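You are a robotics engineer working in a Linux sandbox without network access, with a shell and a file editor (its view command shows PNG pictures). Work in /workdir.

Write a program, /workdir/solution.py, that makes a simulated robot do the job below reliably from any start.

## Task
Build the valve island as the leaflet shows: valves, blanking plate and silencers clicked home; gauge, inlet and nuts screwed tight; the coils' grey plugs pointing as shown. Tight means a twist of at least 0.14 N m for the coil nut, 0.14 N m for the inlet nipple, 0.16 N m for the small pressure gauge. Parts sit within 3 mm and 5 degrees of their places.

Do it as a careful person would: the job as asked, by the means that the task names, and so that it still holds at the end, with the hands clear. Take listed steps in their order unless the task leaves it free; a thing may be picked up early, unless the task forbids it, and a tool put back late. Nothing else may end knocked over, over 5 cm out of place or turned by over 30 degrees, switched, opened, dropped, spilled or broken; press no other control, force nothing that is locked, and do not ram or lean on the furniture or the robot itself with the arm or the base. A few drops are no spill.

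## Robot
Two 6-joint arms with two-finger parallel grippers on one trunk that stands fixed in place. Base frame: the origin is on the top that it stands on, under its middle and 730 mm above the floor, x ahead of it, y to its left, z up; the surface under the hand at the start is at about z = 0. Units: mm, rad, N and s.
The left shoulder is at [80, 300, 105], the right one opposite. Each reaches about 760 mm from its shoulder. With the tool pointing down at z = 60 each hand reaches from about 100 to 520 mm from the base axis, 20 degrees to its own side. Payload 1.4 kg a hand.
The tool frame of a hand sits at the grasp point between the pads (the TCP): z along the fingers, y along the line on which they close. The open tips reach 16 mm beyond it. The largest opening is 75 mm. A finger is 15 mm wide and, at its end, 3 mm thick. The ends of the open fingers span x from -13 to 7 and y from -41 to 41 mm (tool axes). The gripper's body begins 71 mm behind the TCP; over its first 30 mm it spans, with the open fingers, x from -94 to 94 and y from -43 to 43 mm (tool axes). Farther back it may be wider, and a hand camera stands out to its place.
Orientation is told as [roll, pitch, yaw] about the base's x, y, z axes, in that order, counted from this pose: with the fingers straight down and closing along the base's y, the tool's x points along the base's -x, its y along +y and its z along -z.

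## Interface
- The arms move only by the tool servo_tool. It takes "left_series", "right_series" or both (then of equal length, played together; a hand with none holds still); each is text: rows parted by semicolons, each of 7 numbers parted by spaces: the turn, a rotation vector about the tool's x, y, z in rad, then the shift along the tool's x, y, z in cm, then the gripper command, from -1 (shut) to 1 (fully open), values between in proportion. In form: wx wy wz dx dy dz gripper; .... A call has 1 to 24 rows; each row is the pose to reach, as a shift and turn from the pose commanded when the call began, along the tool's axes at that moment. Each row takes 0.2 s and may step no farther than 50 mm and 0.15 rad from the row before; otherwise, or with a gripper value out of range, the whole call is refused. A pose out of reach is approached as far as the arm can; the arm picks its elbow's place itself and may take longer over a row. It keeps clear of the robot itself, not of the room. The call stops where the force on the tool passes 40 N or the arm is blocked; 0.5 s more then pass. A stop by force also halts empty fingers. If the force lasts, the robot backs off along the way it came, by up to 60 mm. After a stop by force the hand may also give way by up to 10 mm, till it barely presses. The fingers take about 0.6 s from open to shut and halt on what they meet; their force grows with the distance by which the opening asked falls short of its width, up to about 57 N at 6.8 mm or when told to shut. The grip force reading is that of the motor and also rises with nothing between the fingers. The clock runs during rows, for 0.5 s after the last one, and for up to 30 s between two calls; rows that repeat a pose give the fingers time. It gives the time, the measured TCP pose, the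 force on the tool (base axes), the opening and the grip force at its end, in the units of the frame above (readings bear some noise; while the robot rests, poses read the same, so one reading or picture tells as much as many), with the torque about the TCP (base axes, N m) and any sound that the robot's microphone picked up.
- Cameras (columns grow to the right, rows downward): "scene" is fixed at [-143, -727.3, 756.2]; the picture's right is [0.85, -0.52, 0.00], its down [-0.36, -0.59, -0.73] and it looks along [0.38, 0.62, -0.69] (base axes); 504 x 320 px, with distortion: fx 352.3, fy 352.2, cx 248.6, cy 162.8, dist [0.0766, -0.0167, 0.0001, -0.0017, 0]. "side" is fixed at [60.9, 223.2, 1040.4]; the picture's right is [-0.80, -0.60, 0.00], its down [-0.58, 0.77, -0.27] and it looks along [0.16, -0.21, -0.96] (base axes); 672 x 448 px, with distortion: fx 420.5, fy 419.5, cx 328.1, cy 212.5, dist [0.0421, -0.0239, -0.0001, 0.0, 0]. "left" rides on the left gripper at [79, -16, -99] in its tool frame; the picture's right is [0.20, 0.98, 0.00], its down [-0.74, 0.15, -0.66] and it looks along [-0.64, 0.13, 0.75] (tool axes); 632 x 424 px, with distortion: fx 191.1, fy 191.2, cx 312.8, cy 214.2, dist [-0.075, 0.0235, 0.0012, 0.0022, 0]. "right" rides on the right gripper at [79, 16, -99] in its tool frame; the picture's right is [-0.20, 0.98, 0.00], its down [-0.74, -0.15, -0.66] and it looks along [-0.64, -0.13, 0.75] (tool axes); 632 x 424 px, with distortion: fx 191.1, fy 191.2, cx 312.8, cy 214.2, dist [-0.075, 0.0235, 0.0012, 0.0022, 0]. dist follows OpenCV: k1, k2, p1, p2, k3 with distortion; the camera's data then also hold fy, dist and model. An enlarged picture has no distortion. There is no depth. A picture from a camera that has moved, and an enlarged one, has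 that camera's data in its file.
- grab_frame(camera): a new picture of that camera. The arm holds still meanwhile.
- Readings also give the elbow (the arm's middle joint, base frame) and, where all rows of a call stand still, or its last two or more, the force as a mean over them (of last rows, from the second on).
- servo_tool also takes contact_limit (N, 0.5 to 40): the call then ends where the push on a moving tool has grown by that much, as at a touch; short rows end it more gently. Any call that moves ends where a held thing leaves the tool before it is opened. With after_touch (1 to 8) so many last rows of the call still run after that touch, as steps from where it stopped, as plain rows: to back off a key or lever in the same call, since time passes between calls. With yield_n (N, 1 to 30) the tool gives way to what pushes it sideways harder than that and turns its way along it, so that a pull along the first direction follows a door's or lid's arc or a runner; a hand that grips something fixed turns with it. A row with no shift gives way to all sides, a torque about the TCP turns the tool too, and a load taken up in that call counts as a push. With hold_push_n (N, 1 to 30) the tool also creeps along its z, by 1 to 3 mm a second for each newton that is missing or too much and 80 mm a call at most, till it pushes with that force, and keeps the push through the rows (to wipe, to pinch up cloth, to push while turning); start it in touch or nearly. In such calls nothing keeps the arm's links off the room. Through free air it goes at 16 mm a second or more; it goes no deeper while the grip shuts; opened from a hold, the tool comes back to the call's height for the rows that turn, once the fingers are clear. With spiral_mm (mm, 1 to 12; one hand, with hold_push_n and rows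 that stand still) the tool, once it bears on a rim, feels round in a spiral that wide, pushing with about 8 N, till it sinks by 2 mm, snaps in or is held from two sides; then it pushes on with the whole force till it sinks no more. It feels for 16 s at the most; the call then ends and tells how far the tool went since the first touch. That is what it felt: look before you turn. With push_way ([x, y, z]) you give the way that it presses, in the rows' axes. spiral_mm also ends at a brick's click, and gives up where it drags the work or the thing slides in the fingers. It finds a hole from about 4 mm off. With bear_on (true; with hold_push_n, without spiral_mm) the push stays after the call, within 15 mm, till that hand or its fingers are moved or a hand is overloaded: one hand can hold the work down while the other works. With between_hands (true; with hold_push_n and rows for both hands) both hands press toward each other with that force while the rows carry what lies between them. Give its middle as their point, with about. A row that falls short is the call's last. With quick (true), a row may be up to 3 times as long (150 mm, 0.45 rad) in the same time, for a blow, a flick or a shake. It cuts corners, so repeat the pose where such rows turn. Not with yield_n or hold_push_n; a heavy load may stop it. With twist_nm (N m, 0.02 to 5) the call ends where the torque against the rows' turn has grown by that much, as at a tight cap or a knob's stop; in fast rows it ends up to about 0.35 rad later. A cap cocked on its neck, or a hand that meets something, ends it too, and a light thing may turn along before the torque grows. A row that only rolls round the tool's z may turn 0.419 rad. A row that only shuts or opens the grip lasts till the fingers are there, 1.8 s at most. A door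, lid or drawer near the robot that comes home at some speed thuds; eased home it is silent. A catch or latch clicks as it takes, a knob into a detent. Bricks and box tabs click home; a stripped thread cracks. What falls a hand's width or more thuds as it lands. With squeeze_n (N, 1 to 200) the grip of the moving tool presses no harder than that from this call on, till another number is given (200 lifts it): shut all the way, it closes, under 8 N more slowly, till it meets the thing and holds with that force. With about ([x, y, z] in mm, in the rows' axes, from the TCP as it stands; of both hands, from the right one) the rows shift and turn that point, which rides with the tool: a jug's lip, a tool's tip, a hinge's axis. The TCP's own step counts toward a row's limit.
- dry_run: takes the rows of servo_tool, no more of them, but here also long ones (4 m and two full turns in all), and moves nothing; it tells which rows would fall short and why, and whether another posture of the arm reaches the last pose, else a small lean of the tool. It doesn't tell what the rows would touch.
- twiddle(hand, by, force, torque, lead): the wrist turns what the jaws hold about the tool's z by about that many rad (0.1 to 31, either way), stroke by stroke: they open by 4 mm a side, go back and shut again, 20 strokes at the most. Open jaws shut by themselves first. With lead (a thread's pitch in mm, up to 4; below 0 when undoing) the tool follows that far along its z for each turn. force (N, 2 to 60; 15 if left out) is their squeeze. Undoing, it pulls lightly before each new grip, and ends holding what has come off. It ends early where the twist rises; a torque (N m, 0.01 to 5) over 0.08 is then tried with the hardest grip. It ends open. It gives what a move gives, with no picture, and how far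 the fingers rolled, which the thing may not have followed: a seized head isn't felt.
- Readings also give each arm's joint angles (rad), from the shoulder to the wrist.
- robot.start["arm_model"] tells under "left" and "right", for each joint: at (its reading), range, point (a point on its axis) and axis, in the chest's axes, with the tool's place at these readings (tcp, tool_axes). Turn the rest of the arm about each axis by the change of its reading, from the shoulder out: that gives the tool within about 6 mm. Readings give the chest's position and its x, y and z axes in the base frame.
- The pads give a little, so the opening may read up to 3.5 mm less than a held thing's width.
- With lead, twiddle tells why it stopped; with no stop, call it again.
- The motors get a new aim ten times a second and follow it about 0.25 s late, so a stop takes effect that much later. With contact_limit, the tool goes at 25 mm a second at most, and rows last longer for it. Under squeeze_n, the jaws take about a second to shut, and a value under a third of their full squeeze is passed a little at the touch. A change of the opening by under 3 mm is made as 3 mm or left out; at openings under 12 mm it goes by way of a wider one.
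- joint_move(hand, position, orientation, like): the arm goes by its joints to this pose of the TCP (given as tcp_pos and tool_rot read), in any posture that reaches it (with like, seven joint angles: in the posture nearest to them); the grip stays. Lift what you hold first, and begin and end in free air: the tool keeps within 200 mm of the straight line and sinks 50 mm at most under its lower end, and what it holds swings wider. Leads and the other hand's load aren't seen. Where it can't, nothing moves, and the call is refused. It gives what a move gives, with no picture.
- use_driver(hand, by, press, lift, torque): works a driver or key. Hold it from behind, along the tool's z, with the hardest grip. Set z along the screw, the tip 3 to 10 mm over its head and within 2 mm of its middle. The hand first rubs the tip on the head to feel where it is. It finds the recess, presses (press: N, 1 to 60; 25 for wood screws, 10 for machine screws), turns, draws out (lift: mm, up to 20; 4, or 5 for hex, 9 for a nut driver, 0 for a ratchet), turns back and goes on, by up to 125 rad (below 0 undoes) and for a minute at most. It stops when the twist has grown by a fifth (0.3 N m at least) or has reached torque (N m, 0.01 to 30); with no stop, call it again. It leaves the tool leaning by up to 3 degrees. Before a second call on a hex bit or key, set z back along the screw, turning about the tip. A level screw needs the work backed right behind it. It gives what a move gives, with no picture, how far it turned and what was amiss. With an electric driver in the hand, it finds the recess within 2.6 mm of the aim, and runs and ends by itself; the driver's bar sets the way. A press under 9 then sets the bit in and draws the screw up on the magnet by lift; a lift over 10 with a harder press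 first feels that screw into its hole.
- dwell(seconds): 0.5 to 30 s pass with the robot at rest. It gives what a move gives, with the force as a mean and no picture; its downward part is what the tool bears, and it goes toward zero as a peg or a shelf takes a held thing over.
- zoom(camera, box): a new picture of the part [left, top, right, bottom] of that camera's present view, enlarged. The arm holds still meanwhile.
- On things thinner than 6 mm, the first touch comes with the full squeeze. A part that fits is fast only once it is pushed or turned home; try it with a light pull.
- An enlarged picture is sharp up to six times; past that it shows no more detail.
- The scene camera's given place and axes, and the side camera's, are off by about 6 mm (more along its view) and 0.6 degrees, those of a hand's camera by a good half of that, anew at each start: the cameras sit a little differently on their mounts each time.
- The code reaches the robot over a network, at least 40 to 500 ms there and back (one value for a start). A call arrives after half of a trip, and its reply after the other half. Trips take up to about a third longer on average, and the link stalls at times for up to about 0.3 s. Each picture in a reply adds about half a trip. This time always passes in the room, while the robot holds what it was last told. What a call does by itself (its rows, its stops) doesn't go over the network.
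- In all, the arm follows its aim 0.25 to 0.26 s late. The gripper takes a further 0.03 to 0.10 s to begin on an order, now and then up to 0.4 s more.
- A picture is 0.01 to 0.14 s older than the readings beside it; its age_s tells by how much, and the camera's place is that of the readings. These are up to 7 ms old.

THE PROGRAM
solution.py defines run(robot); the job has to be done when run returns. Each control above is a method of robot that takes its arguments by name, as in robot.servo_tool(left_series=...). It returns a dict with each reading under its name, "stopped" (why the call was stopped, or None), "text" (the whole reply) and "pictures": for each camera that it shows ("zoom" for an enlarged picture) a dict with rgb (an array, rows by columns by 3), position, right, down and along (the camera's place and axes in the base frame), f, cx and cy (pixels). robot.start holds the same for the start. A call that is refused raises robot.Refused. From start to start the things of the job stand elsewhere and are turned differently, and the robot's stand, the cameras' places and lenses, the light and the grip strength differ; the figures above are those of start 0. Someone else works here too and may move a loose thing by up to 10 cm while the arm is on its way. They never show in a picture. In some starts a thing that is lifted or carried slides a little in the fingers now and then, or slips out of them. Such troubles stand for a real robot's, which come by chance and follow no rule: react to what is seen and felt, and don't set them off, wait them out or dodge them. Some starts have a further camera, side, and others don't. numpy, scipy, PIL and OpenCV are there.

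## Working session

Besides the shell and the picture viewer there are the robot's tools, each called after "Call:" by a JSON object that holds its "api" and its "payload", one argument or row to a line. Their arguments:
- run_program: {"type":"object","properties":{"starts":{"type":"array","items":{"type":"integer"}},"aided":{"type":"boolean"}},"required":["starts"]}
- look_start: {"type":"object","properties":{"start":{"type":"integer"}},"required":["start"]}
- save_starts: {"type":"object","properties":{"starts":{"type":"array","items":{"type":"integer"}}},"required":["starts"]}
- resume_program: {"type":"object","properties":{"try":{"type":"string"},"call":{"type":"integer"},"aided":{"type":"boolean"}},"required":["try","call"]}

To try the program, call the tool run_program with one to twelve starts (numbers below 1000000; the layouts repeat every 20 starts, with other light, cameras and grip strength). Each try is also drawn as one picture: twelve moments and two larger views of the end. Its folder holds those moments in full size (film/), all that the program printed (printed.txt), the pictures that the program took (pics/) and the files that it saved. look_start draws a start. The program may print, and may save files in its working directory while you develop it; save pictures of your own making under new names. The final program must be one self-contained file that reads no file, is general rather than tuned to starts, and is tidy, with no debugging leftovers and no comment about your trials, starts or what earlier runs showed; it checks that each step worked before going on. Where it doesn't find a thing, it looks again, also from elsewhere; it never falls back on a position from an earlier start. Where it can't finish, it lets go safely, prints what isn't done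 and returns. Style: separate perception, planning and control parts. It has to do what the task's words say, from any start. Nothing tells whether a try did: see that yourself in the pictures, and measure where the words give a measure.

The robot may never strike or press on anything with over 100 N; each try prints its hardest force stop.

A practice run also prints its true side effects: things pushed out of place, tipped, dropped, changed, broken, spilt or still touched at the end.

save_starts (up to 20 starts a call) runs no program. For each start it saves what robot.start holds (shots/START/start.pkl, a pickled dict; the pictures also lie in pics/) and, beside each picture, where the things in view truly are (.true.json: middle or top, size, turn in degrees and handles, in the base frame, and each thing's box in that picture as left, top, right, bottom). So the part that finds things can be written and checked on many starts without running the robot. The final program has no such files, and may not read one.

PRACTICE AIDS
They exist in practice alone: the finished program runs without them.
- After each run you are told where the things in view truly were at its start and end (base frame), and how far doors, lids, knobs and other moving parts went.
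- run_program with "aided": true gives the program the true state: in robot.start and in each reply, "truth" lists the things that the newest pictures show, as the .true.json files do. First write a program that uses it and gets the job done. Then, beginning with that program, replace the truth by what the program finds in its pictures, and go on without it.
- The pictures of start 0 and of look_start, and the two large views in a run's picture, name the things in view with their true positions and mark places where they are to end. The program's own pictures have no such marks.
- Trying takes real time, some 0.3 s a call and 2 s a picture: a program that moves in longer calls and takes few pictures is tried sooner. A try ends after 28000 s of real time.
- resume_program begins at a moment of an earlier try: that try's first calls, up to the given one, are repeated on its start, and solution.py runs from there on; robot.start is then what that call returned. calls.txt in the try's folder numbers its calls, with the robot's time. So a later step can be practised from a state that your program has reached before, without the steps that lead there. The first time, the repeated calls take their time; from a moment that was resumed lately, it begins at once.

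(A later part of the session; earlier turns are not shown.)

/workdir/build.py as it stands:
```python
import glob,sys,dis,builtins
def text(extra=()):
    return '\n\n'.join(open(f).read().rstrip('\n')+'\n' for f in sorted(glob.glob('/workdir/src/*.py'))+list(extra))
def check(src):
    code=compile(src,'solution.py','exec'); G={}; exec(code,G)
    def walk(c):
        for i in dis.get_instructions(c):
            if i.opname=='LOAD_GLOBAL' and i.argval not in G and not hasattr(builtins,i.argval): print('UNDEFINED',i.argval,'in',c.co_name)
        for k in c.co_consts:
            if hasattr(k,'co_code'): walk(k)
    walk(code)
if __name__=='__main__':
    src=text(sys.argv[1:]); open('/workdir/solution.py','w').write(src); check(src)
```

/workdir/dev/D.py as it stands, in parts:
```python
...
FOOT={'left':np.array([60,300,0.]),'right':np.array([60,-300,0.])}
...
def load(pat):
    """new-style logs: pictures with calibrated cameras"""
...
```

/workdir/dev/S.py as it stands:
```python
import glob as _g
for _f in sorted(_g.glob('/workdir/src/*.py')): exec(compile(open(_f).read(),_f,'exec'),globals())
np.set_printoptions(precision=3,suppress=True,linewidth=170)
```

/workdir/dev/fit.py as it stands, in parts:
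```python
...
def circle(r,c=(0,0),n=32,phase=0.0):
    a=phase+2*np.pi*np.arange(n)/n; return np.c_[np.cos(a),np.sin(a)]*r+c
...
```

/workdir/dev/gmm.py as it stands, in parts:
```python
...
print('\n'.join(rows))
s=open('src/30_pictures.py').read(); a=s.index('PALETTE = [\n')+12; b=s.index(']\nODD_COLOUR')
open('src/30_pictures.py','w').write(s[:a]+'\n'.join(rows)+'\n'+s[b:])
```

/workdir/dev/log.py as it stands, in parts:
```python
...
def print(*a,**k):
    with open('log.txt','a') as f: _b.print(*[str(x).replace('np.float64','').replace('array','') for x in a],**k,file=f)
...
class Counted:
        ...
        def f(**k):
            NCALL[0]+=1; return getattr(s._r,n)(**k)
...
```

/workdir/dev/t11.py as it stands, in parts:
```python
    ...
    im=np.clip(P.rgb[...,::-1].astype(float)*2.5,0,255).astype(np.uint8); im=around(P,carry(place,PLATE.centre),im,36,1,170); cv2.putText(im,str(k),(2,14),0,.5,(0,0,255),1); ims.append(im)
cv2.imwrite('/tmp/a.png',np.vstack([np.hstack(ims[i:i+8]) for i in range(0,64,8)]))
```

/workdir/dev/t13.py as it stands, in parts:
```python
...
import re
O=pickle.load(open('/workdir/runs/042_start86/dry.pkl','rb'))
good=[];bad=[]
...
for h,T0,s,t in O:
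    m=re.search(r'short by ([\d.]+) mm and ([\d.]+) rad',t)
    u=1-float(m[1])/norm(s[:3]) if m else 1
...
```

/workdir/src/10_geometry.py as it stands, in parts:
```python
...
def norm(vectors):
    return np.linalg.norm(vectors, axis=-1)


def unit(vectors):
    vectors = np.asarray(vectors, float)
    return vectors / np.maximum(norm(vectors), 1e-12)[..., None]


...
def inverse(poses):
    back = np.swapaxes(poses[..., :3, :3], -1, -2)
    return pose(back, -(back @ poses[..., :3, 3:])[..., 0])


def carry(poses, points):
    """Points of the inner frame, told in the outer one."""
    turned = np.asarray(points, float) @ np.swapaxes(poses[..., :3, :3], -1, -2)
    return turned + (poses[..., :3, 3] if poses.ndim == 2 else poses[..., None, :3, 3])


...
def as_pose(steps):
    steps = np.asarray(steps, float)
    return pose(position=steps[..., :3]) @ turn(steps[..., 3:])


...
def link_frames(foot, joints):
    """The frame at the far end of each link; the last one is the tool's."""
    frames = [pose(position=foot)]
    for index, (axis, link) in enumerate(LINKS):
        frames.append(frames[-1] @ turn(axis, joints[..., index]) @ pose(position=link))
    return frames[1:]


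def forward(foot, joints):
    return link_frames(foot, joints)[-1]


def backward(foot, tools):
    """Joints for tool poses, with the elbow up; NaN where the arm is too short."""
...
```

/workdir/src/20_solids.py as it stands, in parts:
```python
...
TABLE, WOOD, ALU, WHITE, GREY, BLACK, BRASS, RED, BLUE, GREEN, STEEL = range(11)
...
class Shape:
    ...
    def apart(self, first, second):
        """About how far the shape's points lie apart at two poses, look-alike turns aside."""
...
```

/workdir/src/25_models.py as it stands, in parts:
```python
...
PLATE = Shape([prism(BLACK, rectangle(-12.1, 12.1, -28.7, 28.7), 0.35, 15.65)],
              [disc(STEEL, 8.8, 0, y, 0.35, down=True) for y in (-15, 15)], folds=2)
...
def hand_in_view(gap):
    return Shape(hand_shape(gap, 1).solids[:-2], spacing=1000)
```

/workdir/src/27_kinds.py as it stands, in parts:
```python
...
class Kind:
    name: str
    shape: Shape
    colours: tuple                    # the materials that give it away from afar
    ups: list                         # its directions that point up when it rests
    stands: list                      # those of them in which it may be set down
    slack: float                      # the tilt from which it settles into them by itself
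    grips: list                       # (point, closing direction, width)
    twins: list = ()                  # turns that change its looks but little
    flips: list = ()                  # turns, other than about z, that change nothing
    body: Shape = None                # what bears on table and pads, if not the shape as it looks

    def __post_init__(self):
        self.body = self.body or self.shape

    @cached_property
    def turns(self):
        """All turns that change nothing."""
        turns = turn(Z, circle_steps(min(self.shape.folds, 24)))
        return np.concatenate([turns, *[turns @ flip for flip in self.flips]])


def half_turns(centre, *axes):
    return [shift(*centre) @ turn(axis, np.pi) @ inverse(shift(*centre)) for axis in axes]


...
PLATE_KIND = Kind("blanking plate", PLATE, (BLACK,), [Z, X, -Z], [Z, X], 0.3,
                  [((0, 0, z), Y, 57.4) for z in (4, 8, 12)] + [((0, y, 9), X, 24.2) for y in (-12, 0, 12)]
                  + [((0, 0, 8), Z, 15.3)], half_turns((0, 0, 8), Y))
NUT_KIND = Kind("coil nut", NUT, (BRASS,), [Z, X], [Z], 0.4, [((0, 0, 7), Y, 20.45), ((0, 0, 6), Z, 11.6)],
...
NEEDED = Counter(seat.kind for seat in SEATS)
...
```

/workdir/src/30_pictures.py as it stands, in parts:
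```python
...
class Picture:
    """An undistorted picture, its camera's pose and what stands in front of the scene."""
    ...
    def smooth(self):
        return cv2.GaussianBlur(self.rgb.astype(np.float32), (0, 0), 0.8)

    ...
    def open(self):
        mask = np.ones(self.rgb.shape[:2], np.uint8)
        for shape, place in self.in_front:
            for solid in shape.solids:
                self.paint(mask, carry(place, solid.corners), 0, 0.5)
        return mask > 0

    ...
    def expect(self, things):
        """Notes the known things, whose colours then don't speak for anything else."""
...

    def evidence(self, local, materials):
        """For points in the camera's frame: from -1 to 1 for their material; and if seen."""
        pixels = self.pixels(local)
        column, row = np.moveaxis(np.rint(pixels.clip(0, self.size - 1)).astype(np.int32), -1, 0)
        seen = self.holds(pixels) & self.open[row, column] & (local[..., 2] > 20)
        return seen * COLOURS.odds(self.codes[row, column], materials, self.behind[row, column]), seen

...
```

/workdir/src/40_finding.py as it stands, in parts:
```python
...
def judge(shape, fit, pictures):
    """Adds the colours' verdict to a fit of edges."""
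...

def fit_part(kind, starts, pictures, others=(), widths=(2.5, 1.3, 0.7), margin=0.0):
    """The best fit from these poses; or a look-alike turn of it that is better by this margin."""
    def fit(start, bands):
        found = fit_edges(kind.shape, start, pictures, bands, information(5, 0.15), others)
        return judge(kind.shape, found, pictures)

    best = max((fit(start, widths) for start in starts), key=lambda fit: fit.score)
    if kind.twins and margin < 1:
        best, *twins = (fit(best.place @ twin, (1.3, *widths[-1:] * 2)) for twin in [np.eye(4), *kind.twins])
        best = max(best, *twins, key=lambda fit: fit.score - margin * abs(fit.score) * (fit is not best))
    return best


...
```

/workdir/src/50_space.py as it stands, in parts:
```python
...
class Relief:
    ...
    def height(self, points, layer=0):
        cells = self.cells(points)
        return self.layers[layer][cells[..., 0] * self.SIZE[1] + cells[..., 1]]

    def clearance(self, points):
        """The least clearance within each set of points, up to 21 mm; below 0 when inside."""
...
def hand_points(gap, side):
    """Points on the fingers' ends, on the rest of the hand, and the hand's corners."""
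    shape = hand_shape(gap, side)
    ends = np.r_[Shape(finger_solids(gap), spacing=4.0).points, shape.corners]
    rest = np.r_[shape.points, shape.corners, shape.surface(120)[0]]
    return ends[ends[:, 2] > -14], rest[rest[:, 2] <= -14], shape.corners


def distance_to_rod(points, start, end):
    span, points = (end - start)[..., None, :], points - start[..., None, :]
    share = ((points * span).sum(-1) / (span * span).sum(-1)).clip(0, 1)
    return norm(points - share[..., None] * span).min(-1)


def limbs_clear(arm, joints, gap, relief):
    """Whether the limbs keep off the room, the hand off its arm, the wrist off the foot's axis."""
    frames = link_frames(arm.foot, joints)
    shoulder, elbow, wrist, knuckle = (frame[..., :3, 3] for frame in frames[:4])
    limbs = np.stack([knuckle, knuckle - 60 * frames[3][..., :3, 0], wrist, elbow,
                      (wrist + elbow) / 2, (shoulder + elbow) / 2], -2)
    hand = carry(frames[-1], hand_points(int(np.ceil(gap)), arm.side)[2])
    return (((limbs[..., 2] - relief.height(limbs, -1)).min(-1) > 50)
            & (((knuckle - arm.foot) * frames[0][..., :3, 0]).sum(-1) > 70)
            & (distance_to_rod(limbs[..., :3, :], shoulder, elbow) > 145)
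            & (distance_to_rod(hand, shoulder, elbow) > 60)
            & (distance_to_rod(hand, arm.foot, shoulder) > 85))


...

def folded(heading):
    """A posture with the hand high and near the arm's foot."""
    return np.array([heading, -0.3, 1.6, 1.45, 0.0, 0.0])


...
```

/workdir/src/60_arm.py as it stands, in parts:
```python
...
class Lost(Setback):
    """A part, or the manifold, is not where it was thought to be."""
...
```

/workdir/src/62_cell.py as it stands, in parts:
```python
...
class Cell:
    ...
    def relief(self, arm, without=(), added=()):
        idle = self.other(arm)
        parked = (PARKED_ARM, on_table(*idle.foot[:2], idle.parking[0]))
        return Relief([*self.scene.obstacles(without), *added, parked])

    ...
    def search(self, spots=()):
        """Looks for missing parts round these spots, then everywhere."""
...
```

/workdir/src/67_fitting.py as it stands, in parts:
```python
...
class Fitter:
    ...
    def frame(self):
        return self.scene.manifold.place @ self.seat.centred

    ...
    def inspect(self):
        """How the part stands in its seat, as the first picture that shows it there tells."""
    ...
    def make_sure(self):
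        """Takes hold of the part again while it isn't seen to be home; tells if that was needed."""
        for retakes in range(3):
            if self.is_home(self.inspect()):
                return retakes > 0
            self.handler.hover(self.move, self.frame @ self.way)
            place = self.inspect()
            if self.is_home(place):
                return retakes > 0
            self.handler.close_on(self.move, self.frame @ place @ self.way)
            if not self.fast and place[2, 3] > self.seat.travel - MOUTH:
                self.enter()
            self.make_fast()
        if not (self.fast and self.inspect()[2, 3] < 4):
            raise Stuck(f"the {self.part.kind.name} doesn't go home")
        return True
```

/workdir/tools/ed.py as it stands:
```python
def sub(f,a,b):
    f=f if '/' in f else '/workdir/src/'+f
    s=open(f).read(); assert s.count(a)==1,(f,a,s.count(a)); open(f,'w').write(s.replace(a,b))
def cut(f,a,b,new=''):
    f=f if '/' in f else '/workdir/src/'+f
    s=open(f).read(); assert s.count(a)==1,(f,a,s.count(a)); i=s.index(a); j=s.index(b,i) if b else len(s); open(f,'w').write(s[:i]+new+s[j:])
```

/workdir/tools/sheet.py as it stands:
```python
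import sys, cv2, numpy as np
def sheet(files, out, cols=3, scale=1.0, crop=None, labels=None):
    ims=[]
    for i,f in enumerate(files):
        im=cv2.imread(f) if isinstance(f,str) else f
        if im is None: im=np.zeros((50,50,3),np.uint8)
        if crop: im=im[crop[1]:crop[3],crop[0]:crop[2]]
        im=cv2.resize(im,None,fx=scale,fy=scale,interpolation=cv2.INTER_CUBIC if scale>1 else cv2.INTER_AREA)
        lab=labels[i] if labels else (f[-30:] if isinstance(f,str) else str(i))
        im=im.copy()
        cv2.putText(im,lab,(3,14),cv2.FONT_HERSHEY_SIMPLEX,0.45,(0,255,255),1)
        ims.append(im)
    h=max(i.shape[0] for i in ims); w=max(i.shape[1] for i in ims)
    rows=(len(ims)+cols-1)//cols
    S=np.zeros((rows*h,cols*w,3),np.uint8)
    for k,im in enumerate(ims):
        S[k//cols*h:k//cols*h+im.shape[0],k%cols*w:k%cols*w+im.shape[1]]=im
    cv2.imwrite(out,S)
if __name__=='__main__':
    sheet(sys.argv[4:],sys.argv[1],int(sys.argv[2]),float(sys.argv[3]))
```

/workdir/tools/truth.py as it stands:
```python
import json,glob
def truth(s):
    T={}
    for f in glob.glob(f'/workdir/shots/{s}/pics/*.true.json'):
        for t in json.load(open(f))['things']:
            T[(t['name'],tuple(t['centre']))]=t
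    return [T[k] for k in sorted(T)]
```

View /workdir/start0/pics/000_scene.png

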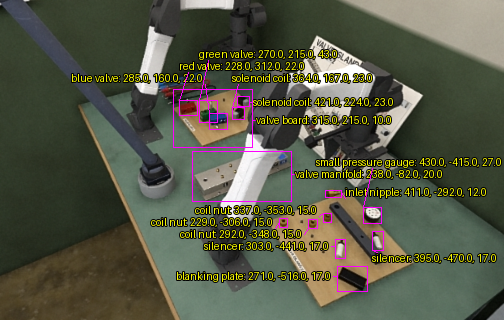

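```bash
cd /workdir/dev && cat > t14.py <<'E'
from D import *
import re
O=pickle.load(open('/workdir/runs/042_start86/dry.pkl','rb'))
good=[];bad=[]
def pts(h,q):
    F=link_frames(FOOT[h],q); side=1 if h=='left' else -1
    P=carry(F[-1],[[0,0,0],[80,-16*side,-103],[-44,0,-72],[-44,0,-130]])
    return np.concatenate([P,F[3][...,None,:3,3],F[2][...,None,:3,3],F[1][...,None,:3,3]],-2)
for h,T0,s,t in O:
    m=re.search(r'short by ([\d.]+) mm and ([\d.]+) rad',t)
    u=1-float(m[1])/norm(s[:3]) if m else 1
    q=backward(FOOT[h],T0@as_pose(np.linspace(0,u,20)[:,None]*s))
    good.append(pts(h,q))
    if m: bad.append((pts(h,q[-1]),h,q[-1]))
G=np.concatenate(good); B=np.array([b[0] for b in bad])
np.set_printoptions(precision=2,suppress=True,linewidth=200)
im=np.full((2*420,4*340,3),255,np.uint8)
for k,name in enumerate(['tcp','cam','rail','motor']):
    for P,c,r in((G[:,k],(0,160,0),1),(B[:,k],(0,0,255),2)):
        for x,y,z in P:
            cv2.circle(im,(int(k*340+np.hypot(x,y)*1.2+10),int(400-z*1.2)),r,c,-1)
            if z<70: cv2.circle(im,(int(k*340+x*1.2+50),int(630-y*1.0)),r,c,-1)
    cv2.putText(im,name,(k*340+10,20),0,.6,(0,0,0))
cv2.imwrite('/tmp/a.png',im)
m=np.hypot(B[:,:,0],B[:,:,1]).min(1)
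for i in np.argsort(-m)[:14]: print(bad[i][1],bad[i][2],*B[i].round().astype(int))
E
python t14.py
```

```text
right [ 1.24  1.1   0.71  1.42 -0.58  0.34] [108 157  25] [109  93 139] [172 184  73] [203 177 122] [223 173 152] [225 180 226] [143 -59 225]
left [-1.06 -0.49  2.66  0.25  0.43  0.08] [125  52  49] [ 93 178  70] [143  74 129] [147 116 168] [149 143 193] [125 185 249] [  9 390 338]
left [-1.5   0.72  1.17  1.25 -0.17 -1.31] [  77 -134   37] [ -20 -136  125] [ 108 -143  115] [  98 -144  172] [  92 -145  208] [  92 -145  282] [ 74 106 303]
left [-1.67  0.65  1.38  1.05 -0.72 -1.28] [  95 -133   31] [ -32 -111   54] [  79 -139  114] [  41 -133  157] [  17 -129  184] [  18 -124  258] [ 42 120 315]
right [ 1.72  0.72  1.36  1.2   0.61 -0.92] [125  99  53] [117  52 176] [ 51 120  88] [ 17 121 135] [ -4 122 165] [ -6 132 238] [  31 -109  304]
left [-1.41  0.44  1.77  1.5  -0.04  0.45] [118 103  65] [132 116 195] [107  29 104] [110  -2 152] [111 -22 183] [117 -61 245] [ 81 168 343]
right [1.53 0.74 1.1  1.16 0.38 0.85] [108 152  51] [  3 106 113] [113 170 133] [ 91 163 186] [ 77 159 220] [ 76 149 293] [  67 -103  300]
left [-1.38  0.41  1.82  1.45  0.11  0.72] [108 103  54] [157 123 174] [100  34 101] [112   6 150] [120 -12 181] [127 -49 245] [ 84 177 347]
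right [ 1.62  0.79  1.15  1.45  0.19 -0.89] [108  74  40] [141  44 164] [ 58 115  95] [ 46 129 150] [ 39 138 185] [ 38 157 256] [ 50 -92 290]
right [ 1.43  0.34  1.81  1.45 -0.01 -0.1 ] [  91 -104   73] [  81 -128  202] [ 97 -32 118] [102  -7 170] [105  10 202] [109  43 268] [  76 -192  354]
right [ 1.44  0.31  1.78  1.32  0.01 -0.58] [117 -63  65] [ 140 -112  185] [100  -5 125] [101  10 180] [102  20 215] [105  40 287] [  73 -201  357]
right [ 1.4   0.27  1.95  1.16 -0.12 -0.01] [ 78 -76  37] [  67 -129  157] [ 96 -19  97] [106  -8 153] [111   0 188] [114  16 260] [  75 -212  360]
right [ 1.45  0.36  1.74  1.45  0.02 -0.27] [102 -81  77] [ 101 -116  204] [ 97 -13 127] [ 99   9 180] [100  24 214] [103  52 282] [  74 -188  352]
left [-1.52  0.55  1.58  1.45 -0.2   0.12] [109  43  56] [ 82  74 181] [ 94 -27 101] [ 84 -51 152] [ 77 -66 185] [ 79 -97 252] [ 67 142 330]
```

View /tmp/a.png

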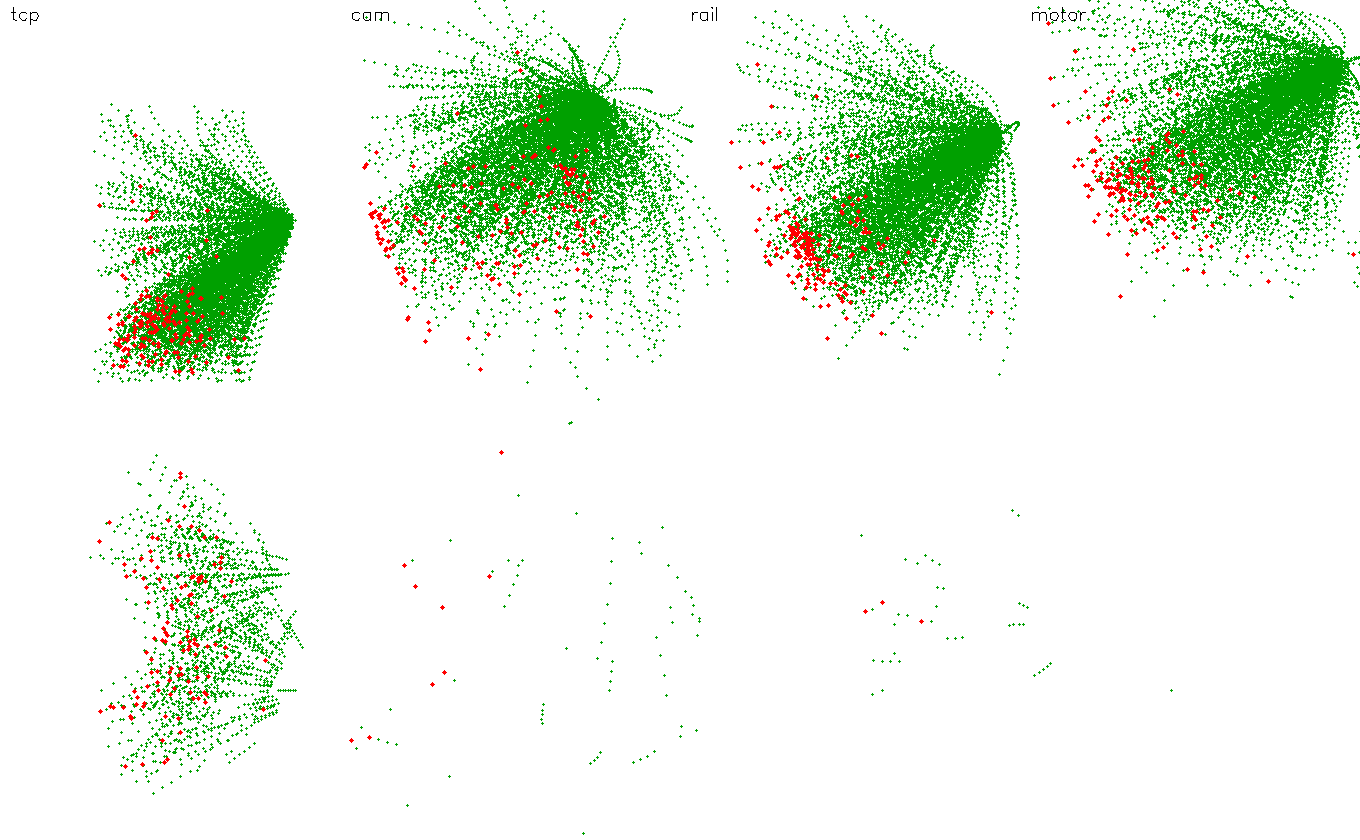

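```bash
cd /workdir/dev && cat > t15.py <<'E'
from D import *
import re
O=pickle.load(open('/workdir/runs/042_start86/dry.pkl','rb'))
good=[];bad=[]
HP={s:np.r_[hand_points(75,s)[0],hand_points(75,s)[1]] for s in(1,-1)}
for h,T0,s,t in O:
    m=re.search(r'short by ([\d.]+) mm and ([\d.]+) rad',t)
    u=1-float(m[1])/norm(s[:3]) if m else 1
    (bad if m else good).append((h,T0@as_pose(u*s)))
np.set_printoptions(precision=0,suppress=True,linewidth=200)
def dist(L,H,x0=0,sel=None):
    o=[]
    for h,T in L:
        p=HP[1 if h=='left' else -1]
        if sel: p=p[sel(p)]
        p=carry(T,p); o.append(np.sqrt((p[:,0]-x0)**2+p[:,1]**2+(p[:,2]-H).clip(0)**2).min())
    return np.array(o)
for name,sel in(('all',None),('nocam',lambda p:p[:,0]<10)):
  for H in(0,30,60,105):
    print(name,H,np.percentile(dist(bad,H,0,sel),[0,5,25,50,75,85,90,95,100]),np.percentile(dist(good,H,0,sel),[0,1,5,25]))
# the failing poses of start 86
for q in ([-1.49,-0.05,2.37,-0.11,-0.39,-0.29],):
    T=forward(FOOT['left'],np.array(q)); print(T[:3,3],[dist([('left',T)],H) for H in (0,30,60,105)]); F=link_frames(FOOT['left'],np.array(q)); print([f[:3,3] for f in F])
d=dist(bad,60,0,lambda p:p[:,0]<10)
for i in np.argsort(-d)[:24]:
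    h,T=bad[i]; q=backward(FOOT[h],T); F=link_frames(FOOT[h],q); print(h,round(d[i]),np.round(q*100),T[:3,3],carry(T,[80,0,-103]),F[2][:3,3],F[3][:3,3])
E
python t15.py
```

```text
all 0 [ 55.  65.  76.  90. 107. 121. 128. 148. 203.] [ 48.  61.  74. 100.]
all 30 [ 43.  52.  58.  67.  86. 101. 107. 121. 175.] [48. 53. 63. 86.]
all 60 [ 30.  38.  44.  48.  65.  77.  84. 100. 150.] [32. 44. 51. 75.]
all 105 [ 11.  18.  27.  34.  43.  51.  56.  76. 131.] [15. 22. 37. 61.]
nocam 0 [ 55.  66.  79.  91. 119. 130. 139. 157. 203.] [ 48.  61.  75. 101.]
nocam 30 [ 43.  52.  59.  70. 103. 117. 123. 138. 179.] [48. 53. 64. 87.]
nocam 60 [ 34.  39.  44.  52.  87. 105. 110. 122. 179.] [41. 44. 52. 78.]
nocam 105 [ 11.  18.  31.  40.  65.  93.  98. 105. 179.] [15. 25. 40. 69.]
[143. -83.  73.] [array([70.]), array([53.]), array([45.]), array([44.])]
[array([ 62., 280., 105.]), array([ 61., 293., 369.]), array([ 78.,  74., 246.]), array([ 83.,  14., 202.]), array([ 83.,  14., 202.]), array([143., -83.,  73.])]
right 179 [124. 110.  71. 142. -58.  34.] [108. 157.  25.] [119.  83. 132.] [225. 180. 226.] [223. 173. 152.]
right 160 [153.  74. 110. 116.  38.  85.] [108. 152.  51.] [ 12.  93. 116.] [ 76. 149. 293.] [ 77. 159. 220.]
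right 152 [151. -23. 202.  55.  22.  82.] [ 87.  65. 178.] [  2. -31. 199.] [ 73. -89. 368.] [ 76. -36. 317.]
right 145 [185.   7. 160. 113.  90.   6.] [100.  30. 221.] [ 46. -84. 250.] [-18. -24. 404.] [-25.   1. 335.]
left 145 [-161.   73.  116.  117.  -46.  -56.] [  98. -130.   46.] [ 17. -53. 114.] [  45. -147.  281.] [  44. -153.  208.]
right 131 [135. -29. 258. -48. -22.  79.] [ 79.  89. 156.] [ 20. -24. 128.] [  97. -135.  241.] [112. -65. 223.]
left 130 [-140.    4.  184.   81.  -10.  -99.] [104. -65. 125.] [ 14.   2. 191.] [109.  23. 353.] [114. -10. 287.]
left 127 [-143.   21.  174.   86.  -16.  -68.] [109. -69.  87.] [ 32.  11. 156.] [104. -22. 328.] [107. -46. 258.]
left 125 [-137.    1.  211.  123.  -41. -166.] [129.  93.  52.] [ 21.  51. 112.] [112.  42. 292.] [109.  57. 219.]
right 122 [144. -20. 231.  34.  45.  80.] [147.  28.  88.] [ 40. -45. 104.] [ 86. -94. 289.] [ 92. -47. 233.]
left 120 [-170.   73.  125.  102.  -37.   -4.] [  63. -137.   25.] [ 35. -40. 108.] [   4. -141.  259.] [   3. -152.  185.]
left 120 [-145.   22.  158.  131.  -33. -102.] [117.  -9. 123.] [ 15.  23. 196.] [100. -27. 367.] [101. -29. 293.]
right 118 [131. -11. 232.  25.   0.  93.] [118.  52.  67.] [ 30. -30. 116.] [118. -84. 270.] [130. -39. 213.]
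right 116 [180.  12. 162. 101.  54.  54.] [ 42.  62. 162.] [-24. -45. 198.] [-10.  -6. 387.] [-16.  22. 319.]
left 116 [-132.   -4.  215.   98.  -26. -139.] [124.  52.  50.] [ 20.  45. 128.] [122.  57. 296.] [123.  53. 222.]
right 116 [ 179.    8.  170.  138.   41. -128.] [101.  -9. 166.] [135. -22. 291.] [ -4. -15. 376.] [ -4. -16. 302.]
left 112 [-139.    8.  199.   79.  -28.  -89.] [132. -16.  60.] [ 32.  37. 125.] [112.  19. 302.] [115.  -0. 230.]
right 111 [149.  59. 138. 130.  41.  62.] [130.  48.  55.] [ 42.  -1. 138.] [ 93. 115. 286.] [ 92. 106. 212.]
left 110 [-142.    6.  192.   84.  -21.  -86.] [112. -28.  86.] [ 21.  36. 153.] [102.  20. 326.] [106.  -3. 256.]
left 110 [-132.    8.  215.   96.  -35. -124.] [137.  66.  23.] [29. 62. 95.] [127.  36. 267.] [126.  40. 193.]
left 109 [-150.   72.  117.  125.  -17. -131.] [  77. -134.   37.] [ -17. -121.  126.] [  92. -145.  282.] [  92. -145.  208.]
right 109 [134.  30. 172. 125.  16. 119.] [115.  -6.  64.] [ 23.  -3. 157.] [139.  36. 305.] [137.  27. 232.]
left 109 [-136.   -0.  206.   74.  -15.  -97.] [116. -16.  69.] [ 22.  39. 140.] [114.  42. 307.] [119.  18. 238.]
right 108 [139.  28. 170. 102.   6.  82.] [101.  44.  72.] [ 25. -11. 163.] [122.  36. 316.] [124.  46. 243.]
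```

```bash
cd /workdir && PYTHONPATH=tools python - <<'E'
from ed import *
cut('src/50_space.py','def limbs_clear','def folded','''def limb_points(frames):
    """The knuckle, its motor, the wrist, the elbow, and the middles of forearm and upper arm."""
    shoulder, elbow, wrist, knuckle = (frame[..., :3, 3] for frame in frames[:4])
    return np.stack([knuckle, knuckle - 60 * frames[3][..., :3, 0], wrist, elbow,
                     (wrist + elbow) / 2, (shoulder + elbow) / 2], -2)


def clear_of_itself(arm, joints, corners):
    """Whether the robot, going by its own readings, finds the hand off its arm and off the pole."""
    frames = link_frames(arm.base, joints)
    shoulder, elbow, _, knuckle = (frame[..., :3, 3] for frame in frames[:4])
    hand = carry(frames[-1], corners)
    return ((((knuckle - arm.base) * frames[0][..., :3, 0]).sum(-1) > 70)
            & (distance_to_rod(limb_points(frames)[..., :3, :], shoulder, elbow) > 145)
            & (distance_to_rod(hand, shoulder, elbow) > 60)
            & (distance_to_rod(hand, arm.base, shoulder) > 85)
            & (norm(hand[..., :2]).min(-1) > 62))


def room_for(arm, joints, gap, relief, load=None):
    """The clearance of the fingers' ends, and of the rest of the arm with the load's points."""
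    ends, rest, corners = hand_points(int(np.ceil(gap)), arm.side)
    frames = link_frames(arm.foot, joints + arm.errors)
    limbs = limb_points(frames)
    free = ((limbs[..., 2] - relief.height(limbs, -1)).min(-1) > 50) & clear_of_itself(arm, joints, corners)
    rest = relief.clearance(carry(frames[-1], rest if load is None else np.r_[rest, load]))
    return relief.clearance(carry(frames[-1], ends)), np.where(free, rest, np.minimum(rest, -10))


''')
sub('src/27_kinds.py','''    body: Shape = None ''','''    holes: list = ()                  # marks of blind holes that alone tell it from a twin
    body: Shape = None ''')
sub('src/27_kinds.py','''+ [((0, 0, 8), Z, 15.3)], half_turns((0, 0, 8), Y))''','''+ [((0, 0, 8), Z, 15.3)], half_turns((0, 0, 8), Y), holes=PLATE.marks)''')
sub('src/40_finding.py','''def fit_part(kind''','''def hole_support(hole, place, picture):
    """In mm^2: how clearly a hole shows darker than the black face round it; below 0 if it doesn't."""
    local = inverse(picture.camera) @ place @ hole.place
    facing = -unit(local[:3, 3]) @ local[:3, 2]
    mouth, face = (carry(local, np.c_[scale * hole.outline, np.zeros(len(hole.outline))]) for scale in (0.5, 1.7))
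    if facing < 0.15 or np.median(picture.evidence(face, np.full(len(face), BLACK))[0]) <= 0:
        return 0.0
    ratio = (picture.brightness(mouth) + 0.3) / (picture.brightness(face) + 0.3)
    return 300 * np.sqrt(facing) * np.clip((0.6 - ratio) / 0.2, -1, 1)


def fit_part(kind''')
sub('src/40_finding.py','''        return judge(kind.shape, found, pictures)
''','''        judge(kind.shape, found, pictures)
        found.score += sum(hole_support(hole, found.place, picture)
                           for hole, picture in product(kind.holes, pictures)) / len(pictures)
        return found
''')
sub('src/30_pictures.py','''    def evidence(self, local, materials):
        """For points in the camera's frame: from -1 to 1 for their material; and if seen."""
        pixels = self.pixels(local)
        column, row = np.moveaxis(np.rint(pixels.clip(0, self.size - 1)).astype(np.int32), -1, 0)
''','''    def indices(self, pixels):
        return tuple(np.moveaxis(np.rint(pixels.clip(0, self.size - 1)).astype(np.int32), -1, 0)[::-1])

    def brightness(self, local):
        return np.median(self.smooth[self.indices(self.pixels(local))].mean(-1))

    def evidence(self, local, materials):
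        """For points in the camera's frame: from -1 to 1 for their material; and if seen."""
        pixels = self.pixels(local)
        row, column = self.indices(pixels)
''')
sub('src/67_fitting.py','''        if not (self.fast and self.inspect()[2, 3] < 4):
''','''        if self.seat.way == "click" and not self.fast:
            raise Lost(self.part)
        if not (self.fast and self.inspect()[2, 3] < 4):
''')
E
grep -n "limbs_clear" src/* ; cd dev; cat > t16.py <<'E'
from D import *
O=pickle.load(open('plates.pkl','rb'))
def pic(l):
    d=dict(l['pic']); d['rgb']=np.ascontiguousarray(cv2.imdecode(d['rgb'],1)[...,::-1]); P=Picture(d,l['camera'],l['gains'])
    P.in_front=[(hand_in_view(round(l['gap'],1)),inverse(l['mount']))]; return P
K={k.name:k for k in NEEDED}
for k,o in enumerate(O):
    P=pic(o['l']); near=[(K[n].shape,p) for p,n in o['near']]; P.expect(near)
    r=[]
    for p in (o['place'],o['place']@PLATE_KIND.twins[0]):
        f=fit_part(PLATE_KIND,[p],[P],near,(1.5,.8,.4),0.02); r.append(PLATE.apart(f.place,o['place'])>15)
    hs=[round(hole_support(h,p,P)) for p in (o['place'],o['place']@PLATE_KIND.twins[0]) for h in PLATE.marks]
    if any(r) or k in(52,56,57) or sum(hs)>-400: print(k,r,hs)
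E
python t16.py
```

```text
10 [np.False_, np.False_] [0, 0, 0, 0]
12 [np.False_, np.False_] [0, 0, -186, -188]
25 [np.True_, np.True_] [-184, -182, 0, 0]
31 [np.False_, np.False_] [0, 0, -100, -277]
52 [np.False_, np.False_] [0, 0, 0, 0]
54 [np.True_, np.True_] [0, 0, 275, 273]
55 [np.True_, np.True_] [0, 0, 265, 268]
56 [np.False_, np.False_] [272, 274, 0, 0]
57 [np.False_, np.False_] [223, 225, 0, 0]
```

```bash
cd /workdir && cat dev/pt.py | head -50; cat dev/both.sh; python build.py dev/log.py dev/x.py; cat dev/x.py
```

```text
"""offline planner test on saved states"""
import sys; sys.path[:0]=['dev']
from D import *
exec(open('dev/log.py').read().replace("def print(","def _print("))
def state(f):
    cell=load_state(None,sorted(glob.glob(f'runs/*_start{f}/a.st'))[-1] if f.isdigit() else f); sc=cell.scene
    for p in sc.having('loose'): sc.lay(p,p.place)
    return cell
if __name__=='__main__':
  for f in sys.argv[1:]:
    cell=state(f); sc=cell.scene; t0=time.time(); J=Job(cell); out=[]
    def perform(m):
        out.append('%s%s%.0f'%(m.part.kind.name.split()[-1][:3],m.arm.hand[0].upper() if m.seat else '-'+m.arm.hand[0],m.cost)); sc.lay(m.part,m.rest)
        if m.seat: m.part.state='fitted'; m.part.seat=m.seat; m.part.place=m.rest
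        return True
    def slide(s): sc.move_manifold(s.path[-1]); out.append('slide%s(%.0f %.0f %.0f)'%(s.arm.hand[0],*s.path[-1][:2,3],np.degrees(yaw_of(s.path[-1]))))
    J.perform=perform; J.handler.slide_manifold=slide; cell.search=lambda *a:out.append('SEARCH'); cell.explore=J.straighten_coils=lambda:0
    try: J.build()
    except Stuck as e: out.append('STUCK '+str(e)); save_state(cell,f'/tmp/f_{f[-3:]}_{SEATS.index(sc.empty_seats()[0])}')
    print(f,' '.join(out),'t%.0f'%(time.time()-t0))
export OMP_NUM_THREADS=1 OPENBLAS_NUM_THREADS=1
(python $1 $2 > /tmp/o1 2>&1 & python $1 $3 > /tmp/o2 2>&1; wait); cat /tmp/o1 /tmp/o2 | sed 's/array//g; s/np.float..//g'

import re
TW=[]
def flush():
    if TW: print('   ',' '.join(TW)); TW.clear()
def heard(arm):
    t=' | '.join(l for l in arm.reply['text'].split('\n') if not re.match(r'(time_s|left_|right_|chest|stops so far|head pan|(left|right) joints allow)',l)); return t[:120]
def wrap(cls,name,after,before=None):
    f=cls[name] if isinstance(cls,dict) else getattr(cls,name)
    def g(*a,**k):
        b=before and before(*a); r=f(*a,**k); after(r,b,*a); return r
    if isinstance(cls,dict): cls[name]=g
    else: setattr(cls,name,g)
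G_=globals()
def _play(r,b,arm,rows):
    h=heard(arm)
    if h.strip() and not r['stopped']: TW.append('<%d %s>'%(NCALL[0],h))
wrap(Arm,'play',_play)
def _anch(r,b,arm):
    d=norm(arm.tool[:3,3]-b[0])
    if d>4: TW.append('DRIFT%.1f'%d)
    if arm.reply is b[1]: TW.append('ANCHOR REFUSED')
wrap(Arm,'anchor',_anch,lambda a:(a.tool[:3,3],a.reply))
def _refit(f,b,sc,part,pictures,*a):
    if len(pictures)==1: show('refit',pictures[0],[(part.shape,f.place)]); TW.append('refit %.2f %.2f d%.1f'%(f.share,f.colour,part.shape.apart(part.place,f.place)))
wrap(Scene,'refit',_refit)
def _seated(f,b,sc,part,P):
    show('seated',P,[(part.shape,f.place)]); s=between(sc.manifold.place@part.seat.centred,f.place); TW.append('seated %.2f %.2f z%.1f yaw%.1f'%(f.share,f.colour,s[2],np.degrees(s[5])))
wrap(Scene,'fit_seated',_seated)
def _fi(f,b,sc,P):
    show('sight',P,[*sc.having('held'),(sc.island,f.place)])
    if f.share<.6: TW.append('ISLAND %.2f'%f.share)
wrap(Scene,'fit_island',_fi)
def _held(f,b,part,tool,P,*a):
    d=norm(carry(f.place,part.shape.centre)-part.centre); a=np.degrees(norm(between(part.place,f.place)[3:]))
    if f.share<.55 or d>4 or a>4: TW.append('HELD %.2f d%.1f a%.0f'%(f.share,d,a)); show('held',P,[(part.shape,f.place)])
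wrap(G_,'fit_held',_held)
wrap(Fitter,'sight',lambda r,b,F:TW.append('(%.1f %.1f %.1f)'%tuple(r)))
wrap(Fitter,'push',lambda r,b,F,f:TW.append('p%d'%f))
wrap(Screwer,'twist',lambda r,b,F,t,a,*p:TW.append(('%.1f:'%a if a>.16 else '')+'%d'%(100*F.arm.moment[2])))
wrap(Fitter,'feel_round',lambda r,b,F:TW.append('FEEL'))
wrap(Screwer,'run_down',lambda r,b,F:TW.append('|'))
wrap(Arm,'set_opening',lambda r,b,a,o:o==0 and sys._getframe(2).f_code.co_name=='close_on' and TW.append('gap%.1f'%a.gap))
def _perf(J,m):
    flush(); print('[%d t%d]'%(NCALL[0],time.time()-T0),m.part.kind.name,m.arm.hand[0],'SEAT' if m.seat else 'stage %s'%m.rest[:3,3].round(),'c%.0f w%.0f'%(m.cost,m.width),np.degrees([np.pi-tilt_of(m.part.place@m.grasp),np.pi-tilt_of(m.goal@m.grasp)]).round(),m.part.centre.round()); return m.seat
def _perfd(r,b,J,m):
    flush(); dump()
    save_state(J.cell,'s%d'%SEATS.index(m.seat) if m.seat and r else 'm%d'%NCALL[0])
wrap(Job,'perform',_perfd,_perf)
wrap(Job,'check_over',lambda r,b,J,p,*a:(print('check',p.kind.name,' '.join(TW)[:250]),TW.clear()))
wrap(Arm,'take_up',lambda *a:0,lambda a:TW.append('<<%d %s>>'%(NCALL[0],heard(a))))
wrap(Handler,'recover',lambda *a:0,lambda *a:flush())
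wrap(Cell,'search',lambda r,b,c,*a:print('  searched [%d]'%NCALL[0],a and np.round(a[0]),'missing',[k.name for k in c.scene.missing()]))
def _sl(r,b,H,s):
    flush(); m=H.scene.manifold.place; print('slid',s.arm.hand[0],s.path[0][:2,3].round(),round(np.degrees(yaw_of(s.path[0]))),'->',s.path[-1][:2,3].round(),round(np.degrees(yaw_of(s.path[-1]))),'got',m[:2,3].round(),round(np.degrees(yaw_of(m))))
wrap(Handler,'slide_manifold',_sl)
wrap(Job,'berth_manifold',lambda r,b,J:save_state(J.cell,'b%d'%NCALL[0]))
wrap(Cell,'explore',lambda r,b,c:(check_found(c.scene),save_state(c,'a')))
_go=Cell.go
def go(self,arm,joints,relief,load=None):
    try: return _go(self,arm,joints,relief,load)
    except Setback as e:
        flush(); print('  GO FAILED',e,arm.hand,arm.aim,joints,'by',sys._getframe(1).f_code.co_name); save_state(self,'go%d'%NCALL[0]); pickle.dump((arm.hand,joints,load),open('go%d.pkl'%NCALL[0],'wb')); raise
Cell.go=go
_build=Job.build
def build(self):
    try: _build(self)
    except Exception as e:
        import traceback; flush()
        if not isinstance(e,(Setback,Stuck)): print(traceback.format_exc()[-900:])
        raise
Job.build=build
_run=run
def run(robot):
    try: _run(Counted(robot))
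    except Exception as e:
        import traceback; flush(); print(traceback.format_exc()[-900:])
    finally: flush(); dump(); print('END',NCALL[0],'t',round(time.time()-T0),'cpu',round(time.process_time()),'mb',__import__('resource').getrusage(0).ru_maxrss>>10)
```

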